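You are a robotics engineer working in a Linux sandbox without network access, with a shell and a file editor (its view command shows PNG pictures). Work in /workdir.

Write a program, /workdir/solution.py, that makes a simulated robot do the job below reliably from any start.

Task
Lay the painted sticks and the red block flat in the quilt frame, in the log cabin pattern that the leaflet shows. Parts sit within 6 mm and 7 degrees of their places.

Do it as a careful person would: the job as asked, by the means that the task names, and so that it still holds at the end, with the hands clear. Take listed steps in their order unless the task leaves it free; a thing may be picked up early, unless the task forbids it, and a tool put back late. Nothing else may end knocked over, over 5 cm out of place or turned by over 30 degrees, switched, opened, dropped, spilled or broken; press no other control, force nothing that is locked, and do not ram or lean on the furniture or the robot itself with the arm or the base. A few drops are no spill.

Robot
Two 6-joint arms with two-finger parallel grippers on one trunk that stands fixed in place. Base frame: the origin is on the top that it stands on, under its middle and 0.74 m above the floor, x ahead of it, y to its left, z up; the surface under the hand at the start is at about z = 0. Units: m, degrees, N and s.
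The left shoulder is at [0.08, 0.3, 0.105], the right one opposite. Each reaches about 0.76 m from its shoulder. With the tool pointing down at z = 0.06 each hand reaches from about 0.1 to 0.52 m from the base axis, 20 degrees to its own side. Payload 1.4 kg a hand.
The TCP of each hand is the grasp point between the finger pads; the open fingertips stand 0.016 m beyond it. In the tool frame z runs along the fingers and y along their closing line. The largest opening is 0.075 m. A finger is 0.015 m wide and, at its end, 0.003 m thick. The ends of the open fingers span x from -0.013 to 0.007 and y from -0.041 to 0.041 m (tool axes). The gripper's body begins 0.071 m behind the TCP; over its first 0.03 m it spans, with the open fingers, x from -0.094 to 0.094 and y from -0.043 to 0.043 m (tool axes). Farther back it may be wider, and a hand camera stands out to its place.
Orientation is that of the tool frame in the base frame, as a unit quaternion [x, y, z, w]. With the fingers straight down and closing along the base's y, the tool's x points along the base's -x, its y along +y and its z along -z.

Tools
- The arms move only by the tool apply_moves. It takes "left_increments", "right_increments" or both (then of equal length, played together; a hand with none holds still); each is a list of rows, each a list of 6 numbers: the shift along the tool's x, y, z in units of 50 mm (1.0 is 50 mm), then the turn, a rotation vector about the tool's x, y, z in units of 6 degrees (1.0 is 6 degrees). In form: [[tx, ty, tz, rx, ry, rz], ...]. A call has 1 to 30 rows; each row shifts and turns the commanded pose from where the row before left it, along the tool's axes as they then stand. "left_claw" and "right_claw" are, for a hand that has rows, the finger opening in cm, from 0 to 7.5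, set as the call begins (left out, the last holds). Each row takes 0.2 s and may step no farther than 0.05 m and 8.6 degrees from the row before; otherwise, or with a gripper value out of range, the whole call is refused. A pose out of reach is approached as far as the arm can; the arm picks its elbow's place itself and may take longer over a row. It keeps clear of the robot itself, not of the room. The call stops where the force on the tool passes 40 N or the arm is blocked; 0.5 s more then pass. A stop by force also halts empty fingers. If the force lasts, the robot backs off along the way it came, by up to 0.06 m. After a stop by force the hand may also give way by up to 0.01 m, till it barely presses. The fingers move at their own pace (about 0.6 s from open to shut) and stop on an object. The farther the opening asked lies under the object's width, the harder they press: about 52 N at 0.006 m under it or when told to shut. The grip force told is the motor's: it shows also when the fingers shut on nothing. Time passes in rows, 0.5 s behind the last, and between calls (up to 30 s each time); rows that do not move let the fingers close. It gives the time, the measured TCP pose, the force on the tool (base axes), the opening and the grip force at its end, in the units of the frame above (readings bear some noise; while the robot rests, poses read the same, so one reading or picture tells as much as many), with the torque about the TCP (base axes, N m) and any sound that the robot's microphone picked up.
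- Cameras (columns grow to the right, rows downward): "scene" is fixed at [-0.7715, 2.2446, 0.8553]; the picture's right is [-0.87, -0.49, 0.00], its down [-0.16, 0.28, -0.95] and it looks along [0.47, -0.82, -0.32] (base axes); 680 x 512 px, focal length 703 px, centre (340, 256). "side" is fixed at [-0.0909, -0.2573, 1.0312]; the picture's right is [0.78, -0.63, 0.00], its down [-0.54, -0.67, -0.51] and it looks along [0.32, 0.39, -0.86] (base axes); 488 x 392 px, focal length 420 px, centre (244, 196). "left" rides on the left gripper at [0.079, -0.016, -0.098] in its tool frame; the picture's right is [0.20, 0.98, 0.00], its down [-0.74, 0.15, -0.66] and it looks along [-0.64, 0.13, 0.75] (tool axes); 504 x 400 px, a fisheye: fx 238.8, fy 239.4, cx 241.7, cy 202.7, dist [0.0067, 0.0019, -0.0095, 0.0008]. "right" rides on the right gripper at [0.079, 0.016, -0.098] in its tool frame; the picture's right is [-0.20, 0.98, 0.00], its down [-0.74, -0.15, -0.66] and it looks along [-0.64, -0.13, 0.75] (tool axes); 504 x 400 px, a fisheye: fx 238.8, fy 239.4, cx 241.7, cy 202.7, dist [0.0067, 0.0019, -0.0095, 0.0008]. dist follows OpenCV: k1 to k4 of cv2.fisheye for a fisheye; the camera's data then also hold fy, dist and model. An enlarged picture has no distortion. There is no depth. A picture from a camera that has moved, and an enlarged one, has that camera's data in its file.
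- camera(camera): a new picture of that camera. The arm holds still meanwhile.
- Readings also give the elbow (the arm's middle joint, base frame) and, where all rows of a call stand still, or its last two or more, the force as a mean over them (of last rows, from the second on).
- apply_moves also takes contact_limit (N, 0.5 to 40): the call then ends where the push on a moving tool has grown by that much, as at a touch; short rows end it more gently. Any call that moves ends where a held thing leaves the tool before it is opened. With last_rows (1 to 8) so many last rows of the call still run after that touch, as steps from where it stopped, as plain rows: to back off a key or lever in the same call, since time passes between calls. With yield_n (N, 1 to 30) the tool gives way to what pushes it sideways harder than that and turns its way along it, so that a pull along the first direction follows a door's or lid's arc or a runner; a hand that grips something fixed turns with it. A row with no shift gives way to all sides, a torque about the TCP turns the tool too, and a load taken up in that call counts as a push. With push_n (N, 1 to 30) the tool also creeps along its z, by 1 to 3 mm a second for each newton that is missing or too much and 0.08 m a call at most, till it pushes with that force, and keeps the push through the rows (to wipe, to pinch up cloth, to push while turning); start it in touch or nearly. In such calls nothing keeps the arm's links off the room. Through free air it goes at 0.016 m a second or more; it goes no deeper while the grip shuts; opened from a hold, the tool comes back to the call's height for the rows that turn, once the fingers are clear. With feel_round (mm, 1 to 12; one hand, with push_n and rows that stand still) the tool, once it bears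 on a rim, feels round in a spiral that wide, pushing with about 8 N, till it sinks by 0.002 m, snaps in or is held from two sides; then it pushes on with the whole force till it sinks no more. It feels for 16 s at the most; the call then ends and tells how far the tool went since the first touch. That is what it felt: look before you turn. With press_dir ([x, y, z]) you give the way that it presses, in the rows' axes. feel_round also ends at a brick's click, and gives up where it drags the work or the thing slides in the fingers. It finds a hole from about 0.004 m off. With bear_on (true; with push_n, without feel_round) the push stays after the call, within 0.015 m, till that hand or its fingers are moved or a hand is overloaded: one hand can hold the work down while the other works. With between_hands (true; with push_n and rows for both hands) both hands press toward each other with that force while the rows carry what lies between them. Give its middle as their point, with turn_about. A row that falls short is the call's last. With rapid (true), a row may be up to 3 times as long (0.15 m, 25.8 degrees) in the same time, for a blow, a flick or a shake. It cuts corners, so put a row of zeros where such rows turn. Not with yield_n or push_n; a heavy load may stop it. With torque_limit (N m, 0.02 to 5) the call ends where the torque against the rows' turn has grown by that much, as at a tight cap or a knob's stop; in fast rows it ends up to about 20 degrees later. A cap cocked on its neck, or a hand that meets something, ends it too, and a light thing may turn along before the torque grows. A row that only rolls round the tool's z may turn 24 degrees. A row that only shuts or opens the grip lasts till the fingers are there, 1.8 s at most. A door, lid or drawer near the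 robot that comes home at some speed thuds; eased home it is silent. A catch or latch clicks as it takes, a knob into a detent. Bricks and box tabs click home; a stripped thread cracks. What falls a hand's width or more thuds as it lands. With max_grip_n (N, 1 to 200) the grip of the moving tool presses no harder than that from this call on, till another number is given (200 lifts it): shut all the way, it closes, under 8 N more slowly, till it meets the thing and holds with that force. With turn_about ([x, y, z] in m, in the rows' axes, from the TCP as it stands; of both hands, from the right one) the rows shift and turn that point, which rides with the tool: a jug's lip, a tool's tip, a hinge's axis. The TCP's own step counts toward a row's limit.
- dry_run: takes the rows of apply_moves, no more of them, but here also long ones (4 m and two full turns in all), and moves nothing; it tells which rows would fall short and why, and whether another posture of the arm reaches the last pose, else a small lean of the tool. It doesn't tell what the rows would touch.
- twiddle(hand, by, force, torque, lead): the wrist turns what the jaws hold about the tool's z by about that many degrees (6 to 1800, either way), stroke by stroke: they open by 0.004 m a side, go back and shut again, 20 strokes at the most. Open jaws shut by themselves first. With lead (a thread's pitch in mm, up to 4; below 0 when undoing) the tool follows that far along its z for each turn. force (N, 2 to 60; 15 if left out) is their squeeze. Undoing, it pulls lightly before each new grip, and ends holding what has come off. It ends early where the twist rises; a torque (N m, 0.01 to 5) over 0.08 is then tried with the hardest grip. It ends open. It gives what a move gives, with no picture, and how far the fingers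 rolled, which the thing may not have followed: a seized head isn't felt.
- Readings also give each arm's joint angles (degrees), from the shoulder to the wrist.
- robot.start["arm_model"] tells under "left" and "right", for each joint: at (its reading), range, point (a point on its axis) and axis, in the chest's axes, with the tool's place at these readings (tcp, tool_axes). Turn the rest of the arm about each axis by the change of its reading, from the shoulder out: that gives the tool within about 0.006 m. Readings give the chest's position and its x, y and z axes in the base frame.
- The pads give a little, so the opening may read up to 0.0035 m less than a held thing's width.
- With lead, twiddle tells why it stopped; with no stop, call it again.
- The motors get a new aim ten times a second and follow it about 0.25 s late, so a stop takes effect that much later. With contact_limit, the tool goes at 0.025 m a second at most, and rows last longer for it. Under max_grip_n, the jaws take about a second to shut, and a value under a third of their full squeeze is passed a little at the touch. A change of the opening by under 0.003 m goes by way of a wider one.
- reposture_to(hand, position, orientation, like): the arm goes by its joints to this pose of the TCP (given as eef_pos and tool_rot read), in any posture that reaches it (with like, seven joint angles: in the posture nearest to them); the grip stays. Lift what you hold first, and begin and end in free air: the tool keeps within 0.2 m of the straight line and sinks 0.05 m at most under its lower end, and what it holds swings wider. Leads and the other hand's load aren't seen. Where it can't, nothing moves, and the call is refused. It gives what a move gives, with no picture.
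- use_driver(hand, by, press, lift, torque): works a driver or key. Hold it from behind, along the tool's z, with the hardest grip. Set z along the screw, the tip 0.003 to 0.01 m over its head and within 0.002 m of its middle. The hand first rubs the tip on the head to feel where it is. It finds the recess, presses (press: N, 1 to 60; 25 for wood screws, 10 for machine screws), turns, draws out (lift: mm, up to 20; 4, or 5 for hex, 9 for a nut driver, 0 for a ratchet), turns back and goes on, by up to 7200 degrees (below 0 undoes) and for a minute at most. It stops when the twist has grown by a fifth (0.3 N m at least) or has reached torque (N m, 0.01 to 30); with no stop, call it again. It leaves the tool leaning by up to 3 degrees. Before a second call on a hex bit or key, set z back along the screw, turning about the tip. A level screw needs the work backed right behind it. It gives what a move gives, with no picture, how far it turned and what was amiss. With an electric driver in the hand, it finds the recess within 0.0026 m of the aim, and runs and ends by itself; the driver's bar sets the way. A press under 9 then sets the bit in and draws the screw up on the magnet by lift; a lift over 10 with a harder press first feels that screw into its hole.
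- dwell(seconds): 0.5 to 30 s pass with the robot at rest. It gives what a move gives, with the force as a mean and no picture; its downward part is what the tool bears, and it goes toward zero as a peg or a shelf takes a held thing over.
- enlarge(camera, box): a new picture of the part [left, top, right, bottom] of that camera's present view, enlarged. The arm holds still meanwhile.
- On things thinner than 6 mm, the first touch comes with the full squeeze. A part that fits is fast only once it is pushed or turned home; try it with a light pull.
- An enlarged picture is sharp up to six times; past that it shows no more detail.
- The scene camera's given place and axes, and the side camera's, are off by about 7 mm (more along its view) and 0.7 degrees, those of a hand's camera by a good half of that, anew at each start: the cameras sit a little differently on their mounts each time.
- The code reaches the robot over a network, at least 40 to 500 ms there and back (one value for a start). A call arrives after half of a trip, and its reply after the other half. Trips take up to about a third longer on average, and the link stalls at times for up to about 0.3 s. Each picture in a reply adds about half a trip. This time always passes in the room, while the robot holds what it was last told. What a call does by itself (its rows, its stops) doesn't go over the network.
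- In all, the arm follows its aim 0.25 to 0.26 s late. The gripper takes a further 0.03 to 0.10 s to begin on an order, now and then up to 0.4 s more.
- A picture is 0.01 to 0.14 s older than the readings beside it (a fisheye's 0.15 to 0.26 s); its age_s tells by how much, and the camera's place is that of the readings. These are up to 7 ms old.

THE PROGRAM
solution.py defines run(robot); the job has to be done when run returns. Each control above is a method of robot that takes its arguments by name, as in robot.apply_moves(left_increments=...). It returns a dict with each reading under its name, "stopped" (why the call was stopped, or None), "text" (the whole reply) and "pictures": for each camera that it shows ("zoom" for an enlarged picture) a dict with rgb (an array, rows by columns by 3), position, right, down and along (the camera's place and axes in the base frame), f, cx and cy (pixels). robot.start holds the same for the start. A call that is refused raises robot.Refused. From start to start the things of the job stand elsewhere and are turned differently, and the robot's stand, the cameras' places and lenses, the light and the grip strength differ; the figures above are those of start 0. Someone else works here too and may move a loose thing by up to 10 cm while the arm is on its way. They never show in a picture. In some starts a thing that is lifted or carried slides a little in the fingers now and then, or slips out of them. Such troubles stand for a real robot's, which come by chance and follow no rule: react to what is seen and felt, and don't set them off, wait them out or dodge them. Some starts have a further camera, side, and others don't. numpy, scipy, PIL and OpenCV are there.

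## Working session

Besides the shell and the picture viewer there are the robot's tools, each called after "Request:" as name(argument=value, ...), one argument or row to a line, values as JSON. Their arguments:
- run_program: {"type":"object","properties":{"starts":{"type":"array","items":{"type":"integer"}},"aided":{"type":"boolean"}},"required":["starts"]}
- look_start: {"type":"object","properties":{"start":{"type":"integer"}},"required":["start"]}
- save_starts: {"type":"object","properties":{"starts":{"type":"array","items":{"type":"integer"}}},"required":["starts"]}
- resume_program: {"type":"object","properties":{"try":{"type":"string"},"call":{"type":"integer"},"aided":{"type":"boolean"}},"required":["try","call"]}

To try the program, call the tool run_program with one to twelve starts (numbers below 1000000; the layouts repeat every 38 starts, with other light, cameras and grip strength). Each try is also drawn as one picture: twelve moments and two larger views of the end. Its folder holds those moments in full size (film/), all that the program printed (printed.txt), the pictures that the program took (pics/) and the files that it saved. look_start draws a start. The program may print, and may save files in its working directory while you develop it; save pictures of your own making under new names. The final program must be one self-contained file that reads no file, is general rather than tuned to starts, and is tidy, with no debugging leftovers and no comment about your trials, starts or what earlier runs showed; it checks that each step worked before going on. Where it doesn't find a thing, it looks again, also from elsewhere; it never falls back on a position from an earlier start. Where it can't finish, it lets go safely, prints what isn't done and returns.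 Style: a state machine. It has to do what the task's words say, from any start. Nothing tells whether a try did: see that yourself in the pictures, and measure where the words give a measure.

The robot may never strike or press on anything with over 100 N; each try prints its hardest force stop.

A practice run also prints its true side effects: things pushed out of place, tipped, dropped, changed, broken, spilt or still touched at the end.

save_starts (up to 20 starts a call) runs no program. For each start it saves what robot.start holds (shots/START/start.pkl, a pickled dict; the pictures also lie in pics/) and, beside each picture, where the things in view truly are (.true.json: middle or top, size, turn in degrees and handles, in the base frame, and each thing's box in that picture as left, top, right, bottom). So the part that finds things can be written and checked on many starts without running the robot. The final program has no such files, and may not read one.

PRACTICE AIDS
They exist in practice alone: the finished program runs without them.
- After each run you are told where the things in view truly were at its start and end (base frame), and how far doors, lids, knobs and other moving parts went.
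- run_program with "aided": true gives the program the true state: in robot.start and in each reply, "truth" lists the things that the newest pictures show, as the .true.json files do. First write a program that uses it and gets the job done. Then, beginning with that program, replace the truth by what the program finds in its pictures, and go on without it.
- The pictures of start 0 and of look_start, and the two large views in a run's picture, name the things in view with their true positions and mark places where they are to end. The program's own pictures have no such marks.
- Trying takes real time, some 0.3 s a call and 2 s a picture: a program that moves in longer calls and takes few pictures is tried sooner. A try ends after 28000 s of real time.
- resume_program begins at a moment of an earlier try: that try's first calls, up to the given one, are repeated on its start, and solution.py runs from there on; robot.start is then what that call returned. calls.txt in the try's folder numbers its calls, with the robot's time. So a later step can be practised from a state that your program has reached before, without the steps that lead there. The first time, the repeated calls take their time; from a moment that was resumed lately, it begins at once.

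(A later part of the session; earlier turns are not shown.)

```bash
cd /workdir; cat src/p90_job.py
```

```text
# --------------------------------------------------------------------------- the job

def likeness_of(postures, posture, scale):
    """How much alike the views from these postures are to that from one of them, from 0 to 1."""
    return np.exp(-(((postures - posture) / (scale * DEG * np.array([40, 40, 50, 40, 25, 70]))) ** 2).sum(1))


class Job:
    """The state machine: each state is a method that gives the next state, or None at the end."""

    ROUNDS_PER_PART = 30
    MOST_TROUBLES = 100

    def __init__(self, robot):
        self.arms = [Arm(robot, hand) for hand in ("left", "right")]
        self.world = World(self.arms)
        self.scout, self.planner = Scout(self.world), Planner(self.world, self.use)
        self.mishaps = Trouble, robot.Refused, ValueError
        self.arm, self.part, self.pick = None, None, None
        self.shots, self.frame_sightings, self.empty_places, self.charted = [], [], [], False
        self.rounds = self.tries = self.fumbles = self.pushes = self.troubles = self.inspections = 0

    def run(self, state):
        while state:
            try:
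                state = state()
            except self.mishaps as mishap:
                print(f"{self.part.name if self.part else 'survey'}: {mishap}")
                self.troubles += 1
                state = self.recover if self.troubles < self.MOST_TROUBLES else self.finish

    # ----- moving and looking

    def travel(self, arm, goal, opening=OPEN):
        arm.ready_fingers(opening)
        arm.follow(self.world.route(arm, goal))
        arm.resync()

    def park(self, arm):
        """Fold the arm away, as far to its own side as there is room."""
        if arm.rest is arm.readings and self.shots:
            return
        outward = np.sign(arm.kinematics.base[1])
        goals = np.array([arm.tucked(np.r_[outward * azimuth * DEG, np.zeros(5)]) for azimuth in (60, 40, 20, 0)])
        free = self.world.clearance(arm, goals, OPEN) > 22 * MM
        self.travel(arm, goals[free.argmax() if free.any() else -1], arm.opening)
        arm.rest = arm.readings

    def use(self, arm):
        if self.arm not in (None, arm):
            self.park(self.arm)
        self.arm = arm

    def look(self):
        shot = self.arm.look(self.world.robot_solids(self.arm))
        return shot, shot.picture()

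    def looks_at(self, points, tool, count):
        """Look at these points from good places above a tool pose, a different one each time."""
        arm = self.arm
        postures, strays = self.planner.nearby(arm, tool)
        quality = self.scout.view_quality(arm, postures, points, arm.opening if arm.held else OPEN)
        costs = 12 * (quality == 0).mean(1) - 5 * quality.mean(1) + 0.3 * strays
        for _ in range(count):
            best, = self.planner.ranked(costs, 1)[0]
            costs += 3 * likeness_of(postures, postures[best], 0.35)
            with contextlib.suppress(NoWay):
                self.travel(arm, postures[best])
            yield self.look()

    def tour(self, arm, points, needs, count, decay=0.3):
        """Take pictures from ever new postures, each showing most of what still needs seeing."""
        self.use(arm)
        postures = self.planner.outlooks(arm)
        quality = self.scout.view_quality(arm, postures, points, arm.opening if arm.held else OPEN)
        novelty = np.ones(len(postures))
        for _ in range(count):
            way = np.abs(postures - arm.readings).max(1)
            best = np.argmax(quality @ needs * novelty / (4 + way))
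            novelty *= 1 - likeness_of(postures, postures[best], 1.0)
            with contextlib.suppress(NoWay):
                self.travel(arm, postures[best])
                needs *= decay ** (1.5 * quality[best])
            yield self.look()

    def table_points(self):
        x, y = grid(np.arange(0.02, 0.72, 0.04), np.arange(-1, 1, 0.04))
        points = np.c_[x, y, np.full(len(x), 0.4)]
        return points[self.world.borders(points) > -0.3] * (1, 1, 0)

    def frame_points(self):
        return carry(self.world.frame.pose, self.world.frame.outlines[0].points[::4])

    # ----- states: getting to know the table and the arms

    def begin(self):
        for arm in self.arms:
            arm.anchor()
            self.park(arm)
        return self.survey

    def survey(self):
        """Look round the table, and find the frame roughly."""
        points = self.table_points()
        needs = np.ones(len(points))
        for arm in self.arms:
            self.shots += [shot for shot, _ in self.tour(arm, points, needs, 6)]
        sightings = [each for shot in self.shots if (each := self.scout.sight_frame(shot, shot.picture(), True))]
        if not sightings:
            raise Trouble("the frame is not to be seen")
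        self.scout.place_frame(max(sightings, key=lambda each: each.merit).pose)
        return self.calibrate

    def calibrate(self):
        """See the frame from many postures, and work out each arm's errors from that."""
        points, models = self.frame_points(), [arm.model for arm in self.arms]
        for arm in self.arms[::-1]:
            self.shots += [shot for shot, _ in self.tour(arm, points, np.ones(len(points)), 7, decay=1)]
            arm.model.find_fingertips([shot for shot in self.shots if shot.model is arm.model])
        for rough in (True, False):
            self.frame_sightings = [each for shot in self.shots
                                    if (each := self.scout.sight_frame(shot, shot.picture(), rough))]
            if any(sum(each.shot.model is model for each in self.frame_sightings) < 3 for model in models):
                raise Trouble("the frame shows in too few pictures")
            calibrate(models, self.frame_sightings)
        self.world.frame_home = None
        self.scout.place_frame(self.frame_sightings[-1].pose)
        return self.chart

    def chart(self):
        """Find the leaflet, the trays and the parts, and refine the calibration on the parts."""
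        world, scout = self.world, self.scout
        self.find_furniture()
        points = self.table_points()
        needs = np.ones(len(points))
        for shot in self.shots:
            arm = next(arm for arm in self.arms if arm.model is shot.model)
            needs *= 0.3 ** scout.view_quality(arm, shot.readings[None], points, OPEN)[0]
        for arm in self.arms:
            self.shots += [shot for shot, _ in self.tour(arm, points, needs, 4)]
        self.find_furniture()
        for shot in self.shots:
            for sighting in scout.sight_parts(shot, shot.picture(), world.parts):
                sighting.thing.sightings.append(sighting)
        landmarks = [each for part in world.parts for each in scout.believe(part) if each.range < 0.4]
        calibrate([arm.model for arm in self.arms], self.frame_sightings + landmarks)
        for part in world.parts:
            scout.believe(part)
        scout.place_frame(self.frame_sightings[-1].pose)
        world.trays = find_trays(self.shots)
        for tray in world.trays:
            scout.refine_tray(tray, self.shots)
        self.charted = True
        return self.choose

    def find_furniture(self):
        self.world.leaflet, self.world.trays = find_leaflet(self.shots), find_trays(self.shots)

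    # ----- states: one part after the other

    def choose(self):
        """Decide what the next part in the leaflet's order needs."""
        world = self.world
        if not world.loose():
            return self.inspect
        part = world.loose()[0]
        if part is not self.part:
            self.part, self.rounds, self.pushes, self.empty_places = part, 0, 0, []
            self.planner.whim, self.planner.failures = 0, []
        self.rounds += 1
        if self.rounds > self.ROUNDS_PER_PART:
            return self.finish
        if part.pose is None:
            return self.search
        part.last_place = part.pose[:3, 3]
        if part.askew:
            return self.locate
        return self.check if world.in_lane(part, part.pose) else self.plan

    def plan(self):
        """Find a way to take the part; one that does not lie flat is first put down flat."""
        part, self.pushes = self.part, 0
        if self.fumbles > 1:
            return self.drag
        self.pick = not part.askew and self.planner.direct_pick(part) or self.planner.relay_pick(part)
        return self.approach if self.pick else self.drag

    def search(self):
        """Look for the part all over the table, first round where it was last."""
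        part, points = self.part, self.table_points()
        needs = 1 + 20 * np.exp(-((points - part.last_place) ** 2).sum(1) / 0.15 ** 2)
        views = []
        for arm in sorted(self.arms, key=lambda arm: arm is not self.arm):
            for view in self.tour(arm, points, needs, 7):
                if part in self.scout.scan(*view):
                    return self.choose
                views.append(view)
        match, pose = self.scout.hunt(part, views, self.empty_places, self.planner.random)
        if match < 0.2:
            self.empty_places = []
            raise Trouble("it is not to be seen")
        part.pose = pose
        return self.locate

    def locate(self):
        """Look at the part's place from several sides, to see how it lies there, flat or not."""
        part, world, scout = self.part, self.world, self.scout
        place, part.pose, part.sightings, part.askew = part.pose[:3, 3], None, [], False
        points = place + box_corners(np.array([0.05, 0.05, 0.01]))
        views = list(self.tour(self.planner.over(shift(*place), None)[0], points, np.ones(len(points)), 5, decay=1))
        if np.linalg.norm(place - world.frame.pose[:3, 3]) < 0.2:
            any(scout.track_frame(*view) for view in views)
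        match, pose = scout.hunt(part, views, [], self.planner.random)
        if match < 0.5:
            self.empty_places.append(place)
            raise Trouble("it is not where it was thought")
        ups = carry(pose, box_corners(part.half))[1::2, 2] - world.floor(pose[:3, 3]) - SECTION
        propped = distances(carry(pose, spine(part)), world.thing_solids(part)).min() < part.half[1] + 10 * MM
        part.askew = np.abs(ups).max() > (5 if propped else 14) * MM
        part.pose = pose if part.askew else flat_pose(*pose[:2, 3], yaw_of(pose), pose[2, 3] - ups.mean())
        return self.judge

    def confirm(self, tool):
        """Look at the part from above a tool pose; tells whether it lies about where it was thought."""
        part, was = self.part, self.part.pose
        corners = carry(was, box_corners(part.half + 8 * MM))
        if not any(part in self.scout.scan(shot, picture) or self.scout.track_part(shot, picture, part, was)
                   for shot, picture in self.looks_at(np.vstack([corners, carry(was, spine(part, 4))]), tool, 2)):
            self.scout.doubt(part)
            return False
        part.pose = part.pose @ turn(2, wrap(yaw_of(inv(was) @ part.pose), part.period) - yaw_of(inv(was) @ part.pose))
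        return np.abs(carry(part.pose, spine(part)) - carry(was, spine(part))).max() < 12 * MM

    def approach(self):
        """Make sure of where the part lies, and that the fingers have room beside it."""
        part, pick = self.part, self.pick
        self.use(pick.arm)
        if not part.askew and not self.confirm(part.pose @ pick.grasp):
            return self.choose
        (cost,), (pick.opening,) = self.planner.pick_costs(pick.arm, part, (part.pose @ pick.grasp)[None])
        return self.grasp if cost < 16 else self.choose

    def grasp(self):
        """Come down on the part, shut the fingers and lift it."""
        arm, part = self.arm, self.part
        goal = part.pose @ self.pick.grasp
        self.travel(arm, arm.raised(arm.model.readings_for(goal), HOVER), self.pick.opening)
        self.fumbles += 1
        arm.settle(shift(z=AIM) @ goal)
        if arm.settle(goal, 3 * MM, 0.04)[2] > 4 * MM:
            raise Trouble("the fingers came down on something")
        arm.set_fingers(SHUT)
        excess = 16 * MM if part.is_block and not self.pick.direct else min(self.planner.whim - 0.5, 4) * 0.5 * MM
        if not -4 * MM < arm.opening - 2 * part.half[1] < excess:
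            raise Trouble(f"the fingers shut to {arm.opening / MM:.0f} mm, which is not its width")
        arm.held, arm.hold = part, squared(part, inv(arm.tool) @ part.pose)
        part.sightings, part.askew, self.tries, self.fumbles = [], False, 0, 0
        arm.follow(arm.raised(arm.readings, HOVER + 6 * MM + 0.2 * np.linalg.norm(arm.hold[:3, 3])), speed=0.06)
        self.scout.track_hold(arm, self.look()[1])
        return self.bring if self.pick.direct else self.put_down

    def put_down(self):
        """Lay the held part on a free spot, or else where it came from, to take it anew from there."""
        arm, part = self.arm, self.part
        spot = self.planner.spot(arm, part, inv(arm.hold))
        spot = part.pose if spot is None else spot
        self.travel(arm, arm.model.readings_for(shift(z=HOVER) @ spot @ inv(arm.hold)))
        self.scout.track_hold(arm, self.look()[1])
        if arm.go(shift(z=0.5 * MM) @ spot @ inv(arm.hold))[2] > (4 + 2 * self.tries) * MM:
            raise Trouble("it came down on something")
        self.let_go()
        part.pose = flat_pose(*part.pose[:2, 3], yaw_of(part.pose), spot[2, 3])
        return self.choose

    def let_go(self):
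        arm = self.arm
        part, arm.held = arm.held, None
        part.pose = arm.tool @ arm.hold
        arm.set_fingers(max(arm.opening, 2 * part.half[1]) + RELEASE)
        arm.go(shift(z=HOVER) @ arm.tool)

    def bring(self):
        """Carry the part over the frame, and see where that stands now."""
        arm, part = self.arm, self.part
        way = self.planner.way_in(arm, part, inv(arm.hold))
        if way is None:
            return self.put_down
        tool = way.stages(self.world.frame.pose)[1] @ inv(arm.hold)
        for shot, picture in self.looks_at(self.frame_points(), tool, 2):
            self.scout.track_hold(arm, picture)
            if self.scout.track_frame(shot, picture):
                return self.insert
        return self.find_frame

    def find_frame(self):
        """Look for the frame round its last place."""
        x, y = grid(*[np.linspace(-0.2, 0.2, 9)] * 2)
        points = carry(self.world.frame.pose, np.c_[x, y, 0 * x])
        for shot, picture in self.tour(self.arm, points, np.ones(len(points)), 5, decay=0.7):
            if self.scout.track_frame(shot, picture):
                return self.bring if self.arm.held else self.choose
        raise Trouble("the frame is not to be seen")

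    def insert(self):
        """Work the part in between its neighbours, and let it go when it is down."""
        arm, part, world, scout = self.arm, self.part, self.world, self.scout
        way = self.planner.way_in(arm, part, inv(arm.hold))
        if way is None:
            return self.put_down
        hover = way.stages(world.frame.pose)[0] @ inv(arm.hold)
        self.travel(arm, arm.model.readings_for(hover))
        shot, picture = self.look()
        scout.track_hold(arm, picture)
        if not scout.track_frame(shot, picture):
            raise Trouble("the frame does not show below it")
        frame = world.frame.pose
        tools = way.stages(frame) @ inv(arm.hold)
        if np.linalg.norm(tools[0, :3, 3] - hover[:3, 3]) > 12 * MM:
            return self.bring
        goal = way.heights(frame, tools[1] @ arm.hold)[0]
        arm.settle(shift(z=way.ledges[0] + 4 * MM - goal) @ tools[1])
        arm.settle(tools[1], 3 * MM, 0.02)
        if way.heights(frame, arm.tool @ arm.hold)[0] > (goal + 2 * way.ledges[0]) / 3:
            raise Trouble("its first end did not dip in")
        # Stay pressed to the wall while the other end dips, then ease off, or friction holds the part up.
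        lead = (frame @ part.slot)[:3, :2] * way.lead
        reach = np.abs(way.lead) * 4.5 * MM
        arm.go(shift(*lead @ reach) @ tools[2], speed=0.012)
        wall = reach + lead.T @ arm.go(shift(*lead @ reach) @ tools[3], speed=0.012)
        arm.go(shift(*lead @ (wall - 0.5 * MM)) @ tools[4], speed=0.015)
        if self.hang(way) > 3 * MM:
            # Rub it round under pressure, so that it drops in if it has caught on an edge.
            angles, pressed = np.linspace(0, 4 * np.pi, 17), shift(z=-4 * MM) @ tools[4]
            strays = 4.5 * MM * np.c_[np.cos(angles), np.sin(angles)] @ lead.T
            arm.go([*shift(*strays.T) @ pressed, pressed], speed=0.015)
            if self.hang(way) > (1 if part.is_block else 7) * MM:
                raise Trouble("it did not go down")
            arm.go(tools[4])
        self.let_go()
        part.pose, self.pushes = frame @ part.slot @ shift(y=way.gap), 0
        return self.check

    def hang(self, way):
        """How far the held part is above where it may be let go; the block may have turned in the fingers."""
        arm = self.arm
        if self.part.is_block:
            self.scout.track_hold(arm, self.look()[1])
        return way.heights(self.world.frame.pose, arm.tool @ arm.hold).max() - max(way.release_height, 0)

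    def check(self):
        """See how the part lies in the frame."""
        part, world, scout = self.part, self.world, self.scout
        expected = inv(world.frame.pose) @ part.pose
        points = np.vstack([carry(part.pose, box_corners(part.half + 8 * MM)), self.frame_points()[::4]])
        arm, tool = self.planner.over(part.pose, self.arm)
        self.use(arm)
        framed = False
        for shot, picture in self.looks_at(points, tool, 3):
            if scout.track_frame(shot, picture):
                framed = True
                if scout.track_part(shot, picture, part, world.frame.pose @ expected) or part in scout.scan(shot, picture):
                    part.sightings = []
                    return self.judge
        return self.locate if framed else self.find_frame

    def judge(self):
        """Decide whether the part that has just been seen is home, or what will get it there."""
        part, world = self.part, self.world
        _, gap, height, roll, pitch, yaw = world.offset(part, part.pose)
        if not world.in_lane(part, part.pose) or self.pushes > 4:
            return self.plan
        if height + abs(pitch) * part.half[0] + abs(roll) * part.half[1] > 4 * MM:
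            return self.press if self.pushes < 2 else self.plan
        if part.is_block and not self.pushes:
            return self.press
        if gap + abs(yaw) * part.half[0] > (2 + self.pushes) * MM and not part.is_block:
            return self.push
        world.set_laid(world.laid + [part])
        return self.choose

    def press(self):
        """Press the part down with the shut fingers, where it stands highest, and feel whether it goes."""
        part = self.part
        self.pushes += 1
        uphill = np.clip(part.pose[2, :3] / 0.1, -1, 1) * (part.half - part.half[2]) + (0, 0, part.half[2])
        top = carry(part.pose, uphill[None])[0]
        tips = flat_pose(*top[:2], yaw_of(part.pose), FRAME_FLOOR + SECTION + 4 * MM)
        lift = shift(z=HOVER + max(top[2] - tips[2, 3], 0))
        arm, (start, end) = self.planner.shove(part, lift @ tips, tips, np.arange(4) * np.pi / 2)
        self.travel(arm, arm.model.readings_for(start), SHUT)
        part.askew = arm.go(shift(z=-10 * MM) @ end, speed=0.02)[2] > 6 * MM
        arm.go(start)
        if part.askew:
            raise Trouble("it does not go down")
        part.pose = flat_pose(*part.pose[:2, 3], yaw_of(part.pose), part.slot[2, 3])
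        return self.check

    def push(self):
        """Push the stick sideways against its wall with the shut fingers."""
        part, world = self.part, self.world
        self.pushes += 1
        slot, gap = world.frame.pose @ part.slot, world.offset(part, part.pose)[1]
        touch = part.half[1] + 4.2 * MM
        arm, (start, end) = self.planner.shove(part, slot @ shift(y=touch + gap + 5 * MM), slot @ shift(y=touch),
                                               (0, np.pi), DEG * np.array([-15, 0, 15]))
        self.travel(arm, arm.model.readings_for(shift(z=HOVER) @ start), SHUT)
        if arm.settle(start, 3 * MM, 0.05)[2] > 4.5 * MM:
            raise Trouble("the fingers came down on something")
        outward = -slot[:3, 1]
        arm.go(shift(*(3.5 * MM * outward)) @ end, speed=0.015)
        back = shift(*(-3 * MM * outward)) @ end
        arm.go([back, shift(z=HOVER) @ back])
        part.pose = slot
        return self.check

    def drag(self):
        """Draw a part that no hand can grasp where it lies to a place where one can."""
        part, was, self.fumbles = self.part, self.part.pose, 0
        arm, tools = self.planner.tug(part)
        if not part.askew and not self.confirm(tools[0]):
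            return self.choose
        tools = shift(*(part.pose - was)[:2, 3]) @ tools
        self.travel(arm, arm.raised(arm.model.readings_for(tools[0]), HOVER + 6 * MM), SHUT)
        arm.go(tools[0], speed=0.03)
        arm.go(tools[1:], speed=0.04)
        arm.follow(arm.raised(arm.readings, HOVER + 6 * MM), speed=0.06)
        start, end = carry(tools[[0, -1]], [(0, 0, TIP)])[:, 0]
        part.pose, part.sightings = shift(*(end - start)) @ part.pose, []
        part.last_place = part.pose[:3, 3]
        if not part.askew:
            self.confirm(tools[-1])
        return self.choose

    # ----- states: troubles and the end

    def recover(self):
        """Lift the hand clear, and go on from what it then holds."""
        arm, part = self.arm, self.part
        self.planner.whim += 1
        if arm:
            self.planner.failures.append((arm, arm.tool))
            if arm.held and arm.opening < 2 * part.half[1] - 6 * MM:
                arm.held, part.askew, part.pose = None, True, shift(*(arm.tool @ arm.hold)[:2, 3], SECTION)
            if 6 * MM < arm.opening < 60 * MM:
                arm.ready_fingers(arm.opening + 4 * MM)
            if arm.tool[2, 3] < 0.06:
                arm.follow(arm.raised(arm.readings, HOVER), speed=0.06)
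            arm.anchor()
        if not self.charted:
            return self.survey
        if arm.held:
            self.rounds, self.tries = self.rounds + 1, self.tries + 1
            self.scout.track_hold(arm, self.look()[1])
            if self.rounds > self.ROUNDS_PER_PART:
                return self.finish
            return self.bring if self.tries % 3 else self.put_down
        if part and self.planner.whim % 3 == 0:
            part.askew = True
        return self.choose

    def inspect(self):
        """Look the whole quilt over, and take up again any part that does not show in its slot."""
        world, points = self.world, self.frame_points()
        arm, _ = self.planner.over(world.frame.pose, self.arm)
        shown = np.zeros((len(world.parts), 1), bool)
        for shot, picture in self.tour(arm, points, np.ones(len(points)), 5, decay=0.7):
            if self.scout.track_frame(shot, picture):
                shown = shown | self.scout.paint_in_slots(picture)
            if (home := shown.mean(1) > 0.7).all():
                return self.finish
        self.inspections += 1
        for part in itertools.compress(world.parts, ~home):
            part.pose, self.part = world.frame.pose @ part.slot, None
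        world.set_laid(list(itertools.compress(world.parts, home)))
        return self.choose if self.inspections < 3 else self.finish

    def finish(self):
        """Put down what is still held, clear the hands away and tell what is left undone."""
        for step in (self.put_down, self.put_down, self.let_go):
            with contextlib.suppress(*self.mishaps):
                if self.arm and self.arm.held:
                    step()
            self.tries += 2
        for arm in self.arms:
            with contextlib.suppress(*self.mishaps):
                self.park(arm)
        left = [part.name for part in self.world.loose()]
        print("Not laid: " + ", ".join(left) if left else "All parts lie in the frame.")


def run(robot):
    job = Job(robot)
    job.run(job.begin)
```

```bash
cd /workdir; cat src/p80_planning.py
```

```text
# --------------------------------------------------------------------------- planning

HOVER, AIM = 26 * MM, 15 * MM
RELEASE = 7 * MM


def hand_poses(heading, pitch, lean, height):
    """Tool poses over the origin, with the lowest corner of the shut fingers at this height."""
    height = height + 6 * MM * np.abs(np.sin(pitch)) + 3 * MM * np.abs(np.sin(lean))
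    return shift(z=height) @ turn(2, heading) @ turn(0, lean) @ turn(1, pitch) @ DOWN @ shift(z=-TIP)


def grasps(part, exact):
    """Tool poses in a part's axes that hold it, with their costs. Those not exact only serve to move it."""
    span = max(part.half[0] - (22 if exact else 10) * MM, 0)
    skews = np.arange(-45, 46, 15) if part.is_block else np.array([-16, 0, 16])
    along, heading, pitch, lean, skew, depth = grid(
        np.linspace(-span, span, 7 if span > 20 * MM else 3 if span else 1),
        np.arange(0, 2 * np.pi, part.period), DEG * np.r_[-48, -45:46:7.5, 48],
        *([[0], [0], [8 * MM if part.is_block else 11 * MM]] if exact else
          [DEG * np.arange(-18, 19, 9), DEG * skews, MM * np.array([7, 10, 13])]))
    costs = ((along / 0.05) ** 2 + (pitch / 0.5) ** 2 + (lean / 0.2) ** 2 + (skew / 0.2) ** 2
             + (not exact) * ((15 * MM - depth) / (4 * MM)) ** 2)
    depth = depth + (3 * MM + part.half[1] / 2) * np.abs(np.sin(lean))
    return turn(2, heading) @ shift(along) @ hand_poses(skew, pitch, lean, part.half[2] - depth), costs


def closeness(gaps):
    """The cost of passing something with these gaps."""
    return np.where(gaps > 0.7 * MM, (4 * MM / np.maximum(gaps, 0.7 * MM)) ** 2, np.inf)


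def resemblance(tools, tool):
    """How much alike tool poses are to one in place, and in both place and attitude; from 0 to 1."""
    apart = ((tools - tool) ** 2).sum(1)
    near = np.exp(-apart[:, 3] / 0.06 ** 2)
    return near, near * np.exp(-apart[:, :3].sum(1) / 0.15)


@dataclass
class Way:
    """A way into a part's slot: the end (a corner of the block) that leads, the gap that is left
    for a finger at its side, and by how much the part is turned round."""

    part: Part
    lead: np.ndarray
    gap: float
    flip: float

    @property
    def ends(self):
        """The leading and the other end, in the slot's axes."""
        return np.outer((1, -1), np.r_[self.lead, 0] * self.part.half)

    @property
    def ledges(self):
        """How high above the frame's floor the rim or the neighbour stands at each end."""
        beyond = carry(self.part.slot, self.ends + 5 * MM * np.sign(self.ends))
        return np.where(np.abs(beyond[:, :2]).max(1) > FRAME_INNER, FRAME_TOP - FRAME_FLOOR - 1 * MM, SECTION)

    @property
    def release_height(self):
        return 9.5 * MM if self.part.is_block else -1 * MM

    def stages(self, frame):
        """The part's poses on its way in: it hovers, the leading end dips in and slides to its wall,
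        the other end dips in, and it goes down."""
        (near, far), length, last = self.ledges, 2 * self.part.half[0], self.release_height
        dip = min(length / 6, 9 * MM)
        low, over = max(near - dip, 1.5 * MM), far + 4 * MM + 0.02 * length
        advance, front, back = np.array([
            (-5 * MM, near + 10 * MM, over + 14 * MM), (-5 * MM, low, over), (0, low, over),
            (0, low - 1 * MM, max(far - dip, 1.5 * MM) - 1 * MM), (0, last, last)]).T
        slope = np.arcsin((back - front) / length)
        corner = self.ends[0] - (0, 0, self.part.half[2])
        return (frame @ self.part.slot @ shift(*corner)
                @ shift(advance * self.lead[0], advance * self.lead[1] + self.gap, front)
                @ turn(1, self.lead[0] * slope) @ turn(0, -self.lead[1] * slope) @ shift(*-corner) @ turn(2, self.flip))

    def heights(self, frame, pose):
        """How high above the frame's floor the ends of the part are in this pose."""
        return carry(inv(frame @ self.part.slot) @ pose @ turn(2, -self.flip), self.ends)[:, 2]


@dataclass
class Pick:
    """A way to take a part: the tool's pose in the part's axes and the opening to come with."""

    arm: Arm
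    grasp: np.ndarray
    opening: float
    direct: bool


class Planner:
    """Chooses among sampled hand poses by reach and clearance; after failures it chooses less strictly."""

    def __init__(self, world, use):
        self.world, self.use, self.random = world, use, np.random.default_rng(0)
        self.whim, self.failures = 0, []

    def costs(self, arm, poses, opening, *ignored):
        """Dear near a joint's end, an obstacle or a pose that has failed; infinite where the tool cannot be."""
        tools = poses.reshape(-1, 4, 4)
        readings = arm.model.readings_for(tools)
        room = arm.kinematics.room(readings)
        gaps = np.zeros(len(room))
        openings = np.broadcast_to(opening, poses.shape[:-2]).ravel()
        reachable = np.flatnonzero(room > 0)
        for first in range(0, len(reachable), 1000):
            some = reachable[first:first + 1000]
            gaps[some] = self.world.clearance(arm, readings[some], openings[some], *ignored)
        costs = (8 * DEG / (np.abs(room) + 4 * DEG)) ** 2 + closeness(gaps)
        for failed in (tool for culprit, tool in self.failures if culprit is arm):
            costs += np.dot((2, 4), resemblance(tools, failed))
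        return costs.reshape(poses.shape[:-2])

    def ranked(self, costs, count):
        """Indices of the cheapest finite costs."""
        costs = costs + self.whim * self.random.random(costs.shape)
        order = np.argsort(costs, axis=None)[:count]
        return [np.unravel_index(index, costs.shape) for index in order if np.isfinite(costs.flat[index])]

    def permitted(self, arm, pose, opening):
        """Whether the robot's guard lets the arm come down to this pose and stray a little from it.
        The guard goes by where the other arm and the fingers are, so these are moved first."""
        self.use(arm)
        arm.ready_fingers(opening)
        goal = arm.model.readings_for(pose)
        above = [arm.tucked(end * (0.6, 1, 1, 1, 1, 1)) for end in (arm.readings, goal)]
        around = goal + DEG * np.array([(1, 0, 1, 1, 0, 0), (-1, 0, 1, 1, 0, 0), (0, 0, -1, -1, 0, 0)])
        return arm.allows(np.array([*above, arm.raised(goal, HOVER), goal, *around]))

    def choices(self, arms, tools, costs, openings, count):
        """The cheapest permitted pairs of an arm (rows) and a tool pose (columns), each unlike the last."""
        costs = costs + self.whim * self.random.random(costs.shape)
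        for _ in range(count):
            side, index = np.unravel_index(costs.argmin(), costs.shape)
            if not np.isfinite(costs[side, index]):
                return
            opening = np.broadcast_to(openings, costs.shape)[side, index]
            if self.permitted(arms[side], tools[index], opening):
                yield arms[side], index, opening
            costs[side] += np.dot((0.5, 3), resemblance(tools, tools[index]))
            costs[side, index] = np.inf

    def pick_costs(self, arm, part, tools):
        """The cost of coming down on the part with each tool pose, and the best opening for it.
        The fingers must be free all the way from that opening to the part's sides."""
        openings = 2 * part.half[1] + MM * np.array([1, 8, 12, 17] + [22, 27, 32] * part.is_block)
        free = arm.kinematics.room(arm.model.readings_for(shift(z=AIM) @ tools)) > -2 * DEG
        costs = np.full((len(tools), len(openings)), np.inf)
        for column, opening in zip(costs.T, openings):
            column[free] = self.costs(arm, tools[free], opening, part)
            free &= np.isfinite(column)
            if free.any():
                skin = carry(tools[free], both_fingers(FINGER_SKIN, opening).reshape(-1, 3))
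                column[free] += closeness(distances(skin, part.solids()).min(1))
        return costs.min(1), openings[costs.argmin(1)]

    def ways_in(self, part):
        """The ways into the part's slot, with their costs.
        It is cheaper to press towards where the frame stood at first, so that it does not wander."""
        gaps = [gap for gap in MM * np.array([12, 26, 42]) if gap < self.world.leeway(part) - 20 * MM] or [0.0]
        ways = [Way(part, np.array(lead), gap, flip) for gap in gaps for flip in np.arange(0, 2 * np.pi, part.period)
                for lead in itertools.product((-1, 1), (-1, 1) if part.is_block else (0,))]
        astray = (inv(self.world.frame.pose @ part.slot) @ self.world.frame_home @ part.slot)[:2, 3]
        return ways, np.array([60 * way.gap + 0.5 * (way.lead @ astray < -5 * MM) for way in ways])

    def slot_costs(self, arm, part, held_by):
        """The cost of laying the part, for each way in (rows) and each grasp (columns).
        Once it is held, the fingertips may brush its neighbours' tops."""
        ways, costs = self.ways_in(part)
        stages = np.array([way.stages(self.world.frame.pose)[[0, 2, 4]] for way in ways])
        tools = shift(z=2.5 * MM if arm.held else 0.0) @ stages[:, :, None] @ held_by
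        return costs[:, None] + self.costs(arm, tools, 2 * part.half[1] + RELEASE, part).max(1)

    def way_in(self, arm, part, grasp):
        """The best way in that the robot permits with this grasp, or None."""
        ways, _ = self.ways_in(part)
        tools = np.array([way.stages(self.world.frame.pose)[-1] for way in ways]) @ grasp
        costs = self.slot_costs(arm, part, grasp[None]).T
        for _, index, _ in self.choices([arm], tools, costs, 2 * part.half[1] + RELEASE, 6):
            return ways[index]

    def direct_pick(self, part):
        """A grasp with which one arm can both take the part and lay it."""
        arms, (held_by, base_costs) = self.world.arms, grasps(part, exact=True)
        costs, openings = zip(*(self.pick_costs(arm, part, part.pose @ held_by) for arm in arms))
        costs = np.array(costs) + base_costs
        for arm, row in zip(arms, costs):
            if np.isfinite(row).any():
                row[np.isfinite(row)] += self.slot_costs(arm, part, held_by[np.isfinite(row)]).min(0)
        costs[costs > 14 + 4 * self.whim] = np.inf
        for arm, index, opening in self.choices(arms, part.pose @ held_by, costs, openings, 8):
            if self.way_in(arm, part, held_by[index]):
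                return Pick(arm, held_by[index], opening, True)

    def relay_pick(self, part):
        """A grasp with which an arm can take the part to a handier spot."""
        arms, (held_by, base_costs) = self.world.arms, grasps(part, exact=False)
        costs, openings = zip(*(self.pick_costs(arm, part, part.pose @ held_by) for arm in arms))
        for arm, index, opening in self.choices(arms, part.pose @ held_by, costs + base_costs, openings, 30):
            if self.spot(arm, part, held_by[index]) is not None:
                return Pick(arm, held_by[index], opening, False)

    def spot(self, arm, part, grasp):
        """A free spot where the arm can put the part down, and from which it can then be laid."""
        world = self.world
        x, y, yaw = grid(np.arange(0.1, 0.5, 0.02), np.arange(-0.45, 0.65, 0.02), DEG * np.arange(0, 360, 15))
        spots = flat_pose(x, y, yaw)
        spots[:, 2, 3] = world.floor(spots[:, :3, 3]) + part.rest
        room = distances(carry(spots, spine(part, 13)), world.solids(arm, part), FAR + part.half[1]).min(1) - part.half[1]
        spots, room = spots[room > 12 * MM], room[room > 12 * MM]
        costs = self.reach_costs(arm, spots @ grasp) + 300 * np.maximum(21 * MM - room, 0)
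        costs += 3 * np.linalg.norm(spots[:, :2, 3] - world.frame.pose[:2, 3], axis=1)
        costs += 40 * np.maximum(0.19 - np.linalg.norm(spots[:, :2, 3], axis=1), 0)
        spots, costs = spots[np.isfinite(costs)], costs[np.isfinite(costs)]
        held_by, base_costs = grasps(part, exact=True)
        onward = np.full(len(spots), 30.0)
        for other in world.arms:
            laying = self.slot_costs(other, part, held_by).min(0) + base_costs
            for index, in self.ranked(laying, 60)[::3]:
                onward = np.minimum(onward, laying[index] + self.reach_costs(other, spots @ held_by[index]))
        best, opening = np.array(self.ranked(costs + onward, 200), int).ravel(), 2 * part.half[1] + RELEASE
        if len(best):
            costs = (costs + onward)[best] + self.costs(arm, spots[best] @ grasp, opening, part)
            for _, index, _ in self.choices([arm], spots[best] @ grasp, costs[None], opening, 10):
                return spots[best[index]]

    def reach_costs(self, arm, tools):
        """A quick cost from reach alone, keeping away from the arm's base."""
        room = arm.kinematics.room(arm.model.readings_for(shift(z=HOVER) @ tools))
        free = (room > 2 * DEG) & (np.linalg.norm(tools[:, :2, 3] - arm.kinematics.base, axis=1) > 0.2)
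        return np.where(free, (14 * DEG / (np.abs(room) + 4 * DEG)) ** 2, np.inf)

    def shove(self, part, start, end, headings, leans=(0,)):
        """An arm and two tool poses that take its shut fingertips from start to end (poses of the tips)."""
        heading, pitch, lean = grid(headings, DEG * np.arange(-45, 46, 15), leans)
        tools = np.array([start, end])[:, None] @ hand_poses(heading, pitch, lean, 0)
        costs = np.array([self.costs(arm, tools[0], SHUT) + self.costs(arm, tools[1], SHUT, part)
                          for arm in self.world.arms]) + (pitch / 0.5) ** 2 + (lean / 0.2) ** 2
        for arm, index, _ in self.choices(self.world.arms, tools[1], costs, SHUT, 14):
            return arm, tools[:, index]
        raise Trouble("no hand can push it")

    def awkwardness(self, places):
        """How unhandy it is if a part lies at these places: far from the arms, or close to something tall."""
        world = self.world
        reach = np.array([np.linalg.norm(places[:, :2] - arm.kinematics.base, axis=1) for arm in world.arms])
        tall = TRUNK + (world.leaflet.solids() if world.leaflet else [])
        tall += [solid for arm in world.arms for solid in arm.stand_solids(guarded=True)]
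        room = distances(places + (0, 0, 0.05), tall, 0.12)
        return 100 * np.maximum(reach.min(0) - 0.5, 0) + 80 * (0.12 - room)

    def tug(self, part):
        """An arm, and the tool poses with which its shut fingers hook the part and take it to a handier place."""
        world, centre, options = self.world, part.pose[:3, 3], []
        lengths, here = np.arange(0.03, 0.14, 0.025), self.awkwardness(centre[None])[0]
        for bearing in DEG * np.arange(0, 360, 15):
            local, way = turn(2, bearing)[:2, 0], turn(2, yaw_of(part.pose) + bearing)[:3, 0]
            face, squareness = np.abs(local).argmax(), np.abs(local).max()
            start = np.clip(-local * part.half[face] / squareness, SECTION / 2 - part.half[:2], part.half[:2] - SECTION / 2)
            start[face] = -np.sign(local[face]) * (part.half[face] + 10 * MM)
            moves = np.multiply.outer(np.outer(lengths, np.linspace(0, 1, 6)), way)
            sweep = carry(part.pose, spine(part)) + moves[:, :, None]
            room = distances(sweep, world.thing_solids(part), 21 * MM + part.half[1]).min(-1) - part.half[1]
            worse = self.awkwardness(centre + moves[:, -1]) - here
            costs = worse - 150 * (room[:, -1] - room[:, 0]) + 5 * lengths
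            costs[(room.min(1) < np.minimum(room[:, 0], 6 * MM) - 1 * MM) | (worse > 2.5)] = np.inf
            if costs.min() < 0.5 + self.whim:
                tips = centre + moves[costs.argmin()] + turn(2, yaw_of(part.pose))[:3, :2] @ start
                options += [(costs.min() + 6 * (1 - squareness) + cost, arm, tools)
                            for arm in world.arms for cost, tools in self.strokes(arm, part, tips)]
        for index, in self.ranked(np.array([option[0] for option in options]), 30):
            _, arm, tools = options[index]
            if all(self.permitted(arm, tool, SHUT) for tool in tools[[0, -1]]):
                return arm, tools
        raise Trouble("no hand can get at it")

    def strokes(self, arm, part, tips):
        """Costs and tool poses that take the shut fingertips through these points, leaning no more than they must."""
        x, y = (tips[:, :2] - arm.kinematics.base).T
        tilts, rolls = DEG * self.random.triangular((-60, -200), 0, (60, 200), (400, 2)).T
        pitches = DEG * np.arange(-32, 73, 4)
        tools = ((shift(*tips.T) @ turn(2, np.arctan2(y, x)))[:, None] @ turn(1, -pitches) @ DOWN
                 @ (turn(0, tilts) @ turn(2, rolls))[:, None, None] @ shift(z=-TIP))
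        leaning = 8 * (1 + tools[..., 2, 2]) + 0.5 * np.abs(pitches)
        starts = self.costs(arm, tools[:, 0], SHUT, part) + leaning[:, 0]
        for best, in self.ranked(starts.min(1), 4):
            costs = self.costs(arm, tools[best], SHUT, part) + leaning[best]
            stroke = tools[best, np.arange(len(tips)), costs.argmin(1)]
            skin = carry(stroke[0], both_fingers(FINGER_SKIN, SHUT))
            yield costs.min(1).max() - 300 * distances(skin, part.solids(), 0.0).min(), stroke

    def outlooks(self, arm, count=1500):
        """Sampled postures that hold the camera well above the table and clear of everything."""
        azimuth, out, height, pitch, tilt, roll = self.random.uniform(
            (-105 * DEG, 0.19, 0.1, -40 * DEG, -22 * DEG, -108 * DEG), (105 * DEG, 0.45, 0.27, 10 * DEG, 22 * DEG, 108 * DEG),
            (count, 6)).T
        readings = arm.kinematics.inverse(shift(*arm.kinematics.base) @ turn(2, azimuth) @ shift(out, 0, height)
                                          @ turn(1, pitch) @ turn(0, tilt) @ DOWN @ turn(2, roll))
        readings = readings[arm.kinematics.room(readings) > 2 * DEG]
        return readings[self.world.clearance(arm, readings, OPEN) > 22 * MM]

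    def over(self, pose, current):
        """An arm (the current one if it is handy) and a tool pose that points at a place."""
        options = []
        for arm in self.world.arms:
            x, y = pose[:2, 3] - arm.kinematics.base
            tools = shift(*pose[:3, 3]) @ turn(2, np.arctan2(y, x)) @ turn(1, DEG * np.arange(30, -46, -15)) @ DOWN
            costs = self.costs(arm, shift(z=2 * HOVER) @ tools, OPEN) + 3 * (1 + tools[:, 2, 2]) + 2 * (arm is not current)
            options.append((costs.min(), arm, tools[costs.argmin()]))
        return min(options, key=lambda option: option[0])[1:]

    def nearby(self, arm, tool, count=300):
        """Sampled postures some way above a tool pose, with what it costs to stray to each."""
        strays = self.random.normal(size=(count, 6)) * self.random.random((count, 1))
        readings = arm.raised(arm.model.readings_for(tool) + strays * DEG * np.array([6, 0, 8, 12, 8, 15]),
                              self.random.uniform(0.04, 0.13, count))
        fine = np.flatnonzero(arm.kinematics.room(readings) > 0)
        if len(fine):
            fine = fine[self.world.room(arm, readings[fine], arm.opening if arm.held else OPEN) > 15 * MM]
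        if len(fine) < 5:
            return (outlooks := self.outlooks(arm)), np.zeros(len(outlooks))
        return readings[fine], np.linalg.norm(strays[fine], axis=1)
```

```bash
cd /workdir; cat src/p00_head.py src/p10_geometry.py src/p30_things.py; cat dev/t69.py; cat dev/t68.py
```

```text
"""Lay the painted sticks and the red block in the quilt frame, in the log cabin pattern."""

import contextlib
import itertools
from dataclasses import dataclass, field

import cv2
import numpy as np
from scipy.spatial.transform import Rotation

# --------------------------------------------------------------------------- geometry

MM = 1e-3
DEG = np.pi / 180


def turn(axis, angle):
    """Rotation(s) about a coordinate axis as 4 x 4 poses."""
    angle = np.asarray(angle, float)
    out = np.tile(np.eye(4), angle.shape + (1, 1))
    i, j = (axis + 1) % 3, (axis + 2) % 3
    out[..., i, i] = out[..., j, j] = np.cos(angle)
    out[..., j, i] = np.sin(angle)
    out[..., i, j] = -np.sin(angle)
    return out


def shift(x=0.0, y=0.0, z=0.0):
    """Translation(s) as 4 x 4 poses."""
    offset = np.stack(np.broadcast_arrays(x, y, z), -1)
    out = np.tile(np.eye(4), offset.shape[:-1] + (1, 1))
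    out[..., :3, 3] = offset
    return out


def make_pose(position, rotation):
    u, _, vt = np.linalg.svd(rotation)
    out = shift(*position)
    out[:3, :3] = u @ vt
    return out


def flat_pose(x, y, yaw, z=0.0):
    return shift(x, y, z) @ turn(2, yaw)


def yaw_of(pose):
    return np.arctan2(pose[..., 1, 0], pose[..., 0, 0])


def wrap(angle, period=2 * np.pi):
    return (angle + period / 2) % period - period / 2


def inv(pose):
    out = np.zeros_like(pose)
    out[..., :3, :3] = np.swapaxes(pose[..., :3, :3], -1, -2)
    out[..., :3, 3:] = -out[..., :3, :3] @ pose[..., :3, 3:]
    out[..., 3, 3] = 1.0
    return out


def from_vector(vector):
    """Pose(s) of a shift and a rotation vector."""
    vector = np.array(vector, float)
    out = shift(*np.moveaxis(vector[..., :3], -1, 0))
    rotation = Rotation.from_rotvec(vector[..., 3:].reshape(-1, 3)).as_matrix()
    out[..., :3, :3] = rotation.reshape(out[..., :3, :3].shape)
    return out


def to_vector(pose):
    """Shift and rotation vector of a pose or of a stack of poses."""
    rotation = Rotation.from_matrix(pose[..., :3, :3].reshape(-1, 3, 3)).as_rotvec()
    return np.concatenate([pose[..., :3, 3], rotation.reshape(pose.shape[:-2] + (3,))], -1)


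def carry(pose, points):
    """Points (n x 3) under a pose or a stack of poses."""
    return np.asarray(points) @ np.swapaxes(pose[..., :3, :3], -1, -2) + pose[..., None, :3, 3]


def between(start, end, share):
    """The pose that lies a share of the straight way from start to end."""
    return start @ from_vector(share * to_vector(inv(start) @ end))


def grid(*axes):
    """All combinations of the values, one array for each axis."""
    return [values.ravel() for values in np.meshgrid(*axes, indexing="ij")]


def box_corners(half):
    return np.stack(grid(*[(-1, 1)] * 3), -1) * half


DOWN = turn(1, np.pi)


# --------------------------------------------------------------------------- things

# Colours of upward faces, as multiples of the table's grey.
PAINTS = {
    "red": (1.07, 0.23, 0.30), "yellow": (1.42, 1.23, 0.55), "teal": (0.30, 0.95, 1.06),
    "pink": (1.45, 1.06, 1.14), "purple": (0.56, 0.43, 0.75), "beige": (1.25, 1.08, 0.84),
    "blue": (0.58, 0.72, 1.01), "white": (1.40, 1.41, 1.49), "black": (0.25, 0.25, 0.26),
    "brown": (0.86, 0.65, 0.50), "green": (0.84, 0.95, 0.84), "grey": (0.92, 0.92, 0.92),
}
DARK_PAINT, FLOOR_PAINT = "black", "beige"
MODULE, SECTION, ROUNDING = 18 * MM, 17.6 * MM, 1.5 * MM
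FRAME_OUTER, FRAME_INNER = 106.5 * MM, 90.45 * MM
FRAME_FLOOR, FRAME_TOP = 11.2 * MM, 20 * MM
TRAY_HALF = 160 * MM, 140 * MM
TRAY_FLOOR, TRAY_TOP, TRAY_RIM = 5 * MM, 14 * MM, 5 * MM
LEAFLET_SLANT = turn(1, -62 * DEG)


class Outline:
    """The edge of a painted rectangle that faces up, as points with outward normals.

    Its edges may be rounded, and with a depth it stands for the silhouette of the box beneath it.
    """

    def __init__(self, half_x, half_y, z, paint, rounding=0.0, depth=0.0, place=np.eye(4)):
        self.half, self.z, self.paint = np.array([half_x, half_y]), z, paint
        self.rounding, self.depth, self.centred = rounding, depth, not place[:3, 3].any()
        points, normals, sides = [], [], []
        for side, (out, along) in enumerate([(half_x, half_y), (half_y, half_x)] * 2):
            steps = np.linspace(-1, 1, int(np.clip(along / (2 * MM), 6, 36))) * (along - 3.2 * MM)
            facing = place @ turn(2, side * np.pi / 2)
            points.append(carry(facing, np.stack(np.broadcast_arrays(out, steps, z), -1)))
            normals += [facing[:3, 0]] * len(steps)
            sides += [side] * len(steps)
        self.points, self.normals, self.sides = np.vstack(points), np.array(normals), np.array(sides)

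    def seen_from(self, eye):
        """Where the edge shows from an eye (or a stack of them) in the thing's axes."""
        ray = eye[..., None, :] - self.points
        angle = np.pi / 2 + np.arctan2((ray * self.normals).sum(-1), ray[..., 2])[..., None]
        angle = np.clip(angle, 0, np.pi if self.depth else 50 * DEG)
        down = self.rounding * (1 - np.cos(angle)) + (self.depth - 2 * self.rounding) * (angle > np.pi / 2)
        return self.points - self.normals * self.rounding * (1 - np.sin(angle)) - down * (0, 0, 1)


@dataclass(eq=False)
class Thing:
    """Something on the table: its outlines, its solid boxes (pose, half sizes) and its pose."""

    name: str
    outlines: list
    boxes: list
    period: float = np.pi
    rest: float = 0.0
    pose: np.ndarray = None

    def solids(self, pose=None):
        pose = self.pose if pose is None else pose
        return [] if pose is None else [(pose @ place, half) for place, half in self.boxes]

    def covers(self, points, pose=None):
        """Which points lie within its extent, seen from above."""
        pose = self.pose if pose is None else pose
        extent = np.max([np.abs(carry(place, box_corners(half))).max(0) for place, half in self.boxes], 0)
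        return (np.abs((points - pose[:3, 3]) @ pose[:3, :3]) < extent)[..., :2].all(-1)


def rim_boxes(half_x, half_y, width, height):
    return [(turn(2, side * np.pi / 2) @ shift(out - width / 2, 0, height / 2),
             np.array([width / 2, along, height / 2]))
            for side, (out, along) in enumerate([(half_x, half_y), (half_y, half_x)] * 2)]


def make_frame(laid=()):
    """The frame, with the parts that lie in their slots as further outlines and boxes."""
    outlines = [Outline(FRAME_OUTER, FRAME_OUTER, FRAME_TOP, "brown")]
    if len(laid) < 4:
        outlines.append(Outline(*[FRAME_INNER - 0.3 * MM] * 2, FRAME_FLOOR + 1 * MM, FLOOR_PAINT))
    outlines += [Outline(*part.half, part.paint, ROUNDING, place=part.slot) for part in laid[-6:]]
    boxes = rim_boxes(FRAME_OUTER, FRAME_OUTER, FRAME_OUTER - FRAME_INNER, FRAME_TOP)
    boxes += [(part.slot, part.half) for part in laid]
    return Thing("quilt frame", outlines, boxes, 2 * np.pi if laid else np.pi / 2)


def make_tray(pose):
    return Thing("tray", [Outline(*TRAY_HALF, TRAY_TOP, "green")], rim_boxes(*TRAY_HALF, TRAY_RIM, TRAY_TOP), pose=pose)


def make_leaflet(pose):
    """The leaflet with the room behind it that its stand takes, and a margin."""
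    board = LEAFLET_SLANT @ shift(0.15, 0, -0.085), np.array([0.16, 0.217, 0.09])
    return Thing("leaflet", [], [board], pose=pose)


class Part(Thing):
    """A stick or the block. Its slot is its pose in the frame, with y towards the middle."""

    def __init__(self, name, paint, length, width, slot):
        self.paint, self.slot, self.is_block = paint, slot, length == width
        self.half = np.array([length, width, SECTION]) / 2
        self.sightings, self.last_place, self.askew = [], np.full(3, np.inf), False
        outline = Outline(*self.half, paint, ROUNDING, SECTION if paint == DARK_PAINT else 0.0)
        super().__init__(name, [outline], [(np.eye(4), self.half)],
                         period=np.pi / 2 if self.is_block else np.pi, rest=SECTION / 2)


def make_parts():
    """The leaflet's parts in its order: ring by ring from the outside, the block last."""
    parts, level = [], FRAME_FLOOR + SECTION / 2
    rings = [("black", "white"), ("blue", "beige"), ("purple", "pink"), ("teal", "yellow")]
    for ring, (dark, light) in enumerate(rings):
        longest = (9 - 2 * ring) * MODULE + SECTION
        wall = FRAME_INNER - ring * SECTION
        sides = [("long", dark, 0, 0.0), ("short", dark, 1, -0.5),
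                 ("long", light, 1, -0.5), ("short", light, 2, 0.0)]
        for side, (size, paint, shorter, along) in enumerate(sides):
            slot = turn(2, -(side + 1) * np.pi / 2) @ shift(along * MODULE, SECTION / 2 - wall, level)
            parts.append(Part(f"{size} {paint} stick", paint, longest - shorter * MODULE, SECTION, slot))
    return parts + [Part("red block", "red", MODULE + SECTION, MODULE + SECTION, shift(z=level))]


from ofs import *
np.set_printoptions(precision=2)
for run,n in (('027_start76',1335),('020_start38',1102)):
  job,d=job_at(run,n);devkit.refresh(job);w=job.world;P=job.planner;p=w.parts[-1];arm=job.arms[0];P.failures=[]
  print(p.pose[:3,3]*1e3,yaw_of(p.pose)/DEG,w.leaflet.pose[:2,3]*1e3,yaw_of(w.leaflet.pose)/DEG)
  G,c=grasps(p,False);T=p.pose@G;q=arm.model.readings_for(T);room=arm.kinematics.room(q);up=arm.kinematics.room(arm.model.readings_for(shift(z=HOVER)@T))
  ok=room>0;print(ok.sum(),(ok&(up>-2*DEG)).sum())
  g=np.array([w.clearance(arm,q[ok],o,p) for o in(.037,.053,.06,.068)]).T;pc,op=P.pick_costs(arm,p,T[ok])
  for i in np.argsort(-g[:,2])[:6]: print(g[i]*1e3,'room %.1f %.1f'%(room[ok][i]/DEG,up[ok][i]/DEG),'tip',(carry(T[ok][i],[(0,0,TIP)])[0]-p.pose[:3,3]*(1,1,0))*1e3,'z',T[ok][i][:3,2],'y',T[ok][i][:3,1],pc[i],op[i])
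  print(np.sort(pc)[:5])
from ofs import *
class Fake:
    Refused=Trouble
Planner.permitted=lambda s,*a:True
for a in sys.argv[1:]:
    run,n=a.split(':');job,d=job_at(run.replace('_','_start'),int(n));devkit.refresh(job);w=job.world;P=job.planner;p=job.part if job.part not in w.laid else w.loose()[0]
    w.trays=find_trays(job.shots)
    for t in w.trays: job.scout.refine_tray(t,job.shots)
    P.whim=0;P.failures=[];t0=time.time()
    k=P.direct_pick(p) or P.relay_pick(p);print(a,p.name,p.pose[:3,3]*1e3,'yaw %.0f'%(yaw_of(p.pose)/DEG),'%.1fs'%(time.time()-t0))
    if k: T=p.pose@k.grasp;print('  ',k.arm.hand,k.direct,k.opening,'tip',carry(T,[(0,0,TIP)])*1e3,'z',T[:3,2],'y',T[:3,1],P.pick_costs(k.arm,p,T[None]))
    try:
        r=P.tug(p);print('   tug',r[0].hand,(carry(r[1][[0,-1]],[(0,0,TIP)])[:,0,:2]*1e3).ravel(),np.arccos(-r[1][:,2,2])/DEG)
    except Trouble as e: print('  ',e)
```

Request:
look_start(
  start=72,
)

```text
clock: 0.0
left_eef_pos: [0.1312, 0.5474, 0.1199]
left_tool_rot: [-0.002, 1.0, 0.001, -0.003]
left_wrist_force: [0.1, -0.8, 0.0]
left_ft_torque: [0.01, 0.02, 0.04]
left_finger_gap: 0.0753
left_gripper_force: 0.1
left_joint angles: [-64.8, 0.3, 0.0, 105.5, 74.3, 90.4, -64.6]
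left_elbow: [0.0685, 0.3186, 0.3713]
right_eef_pos: [0.3975, -0.2955, 0.1246]
right_tool_rot: [0.001, 1.0, 0.003, -0.007]
right_wrist_force: [0.4, -0.9, -0.7]
right_ft_torque: [-0.02, 0.04, -0.04]
right_finger_gap: 0.075
right_gripper_force: 0.0
right_joint angles: [0.4, 25.4, 0.0, 73.6, 81.7, 89.6, 0.5]
right_elbow: [0.1924, -0.2979, 0.344]
chest position: [0.0002, 0.0001, 0.1049]
chest axes: [[1.0, 0.0, 0.0], [0.0, 1.0, 0.0], [0.0, 0.0, 1.0]]
pictures: runs/029_start72/pics/000_scene.png, runs/029_start72/pics/000_right.png, runs/029_start72/pics/000_left.png, runs/029_start72/pics/000_side.png
```

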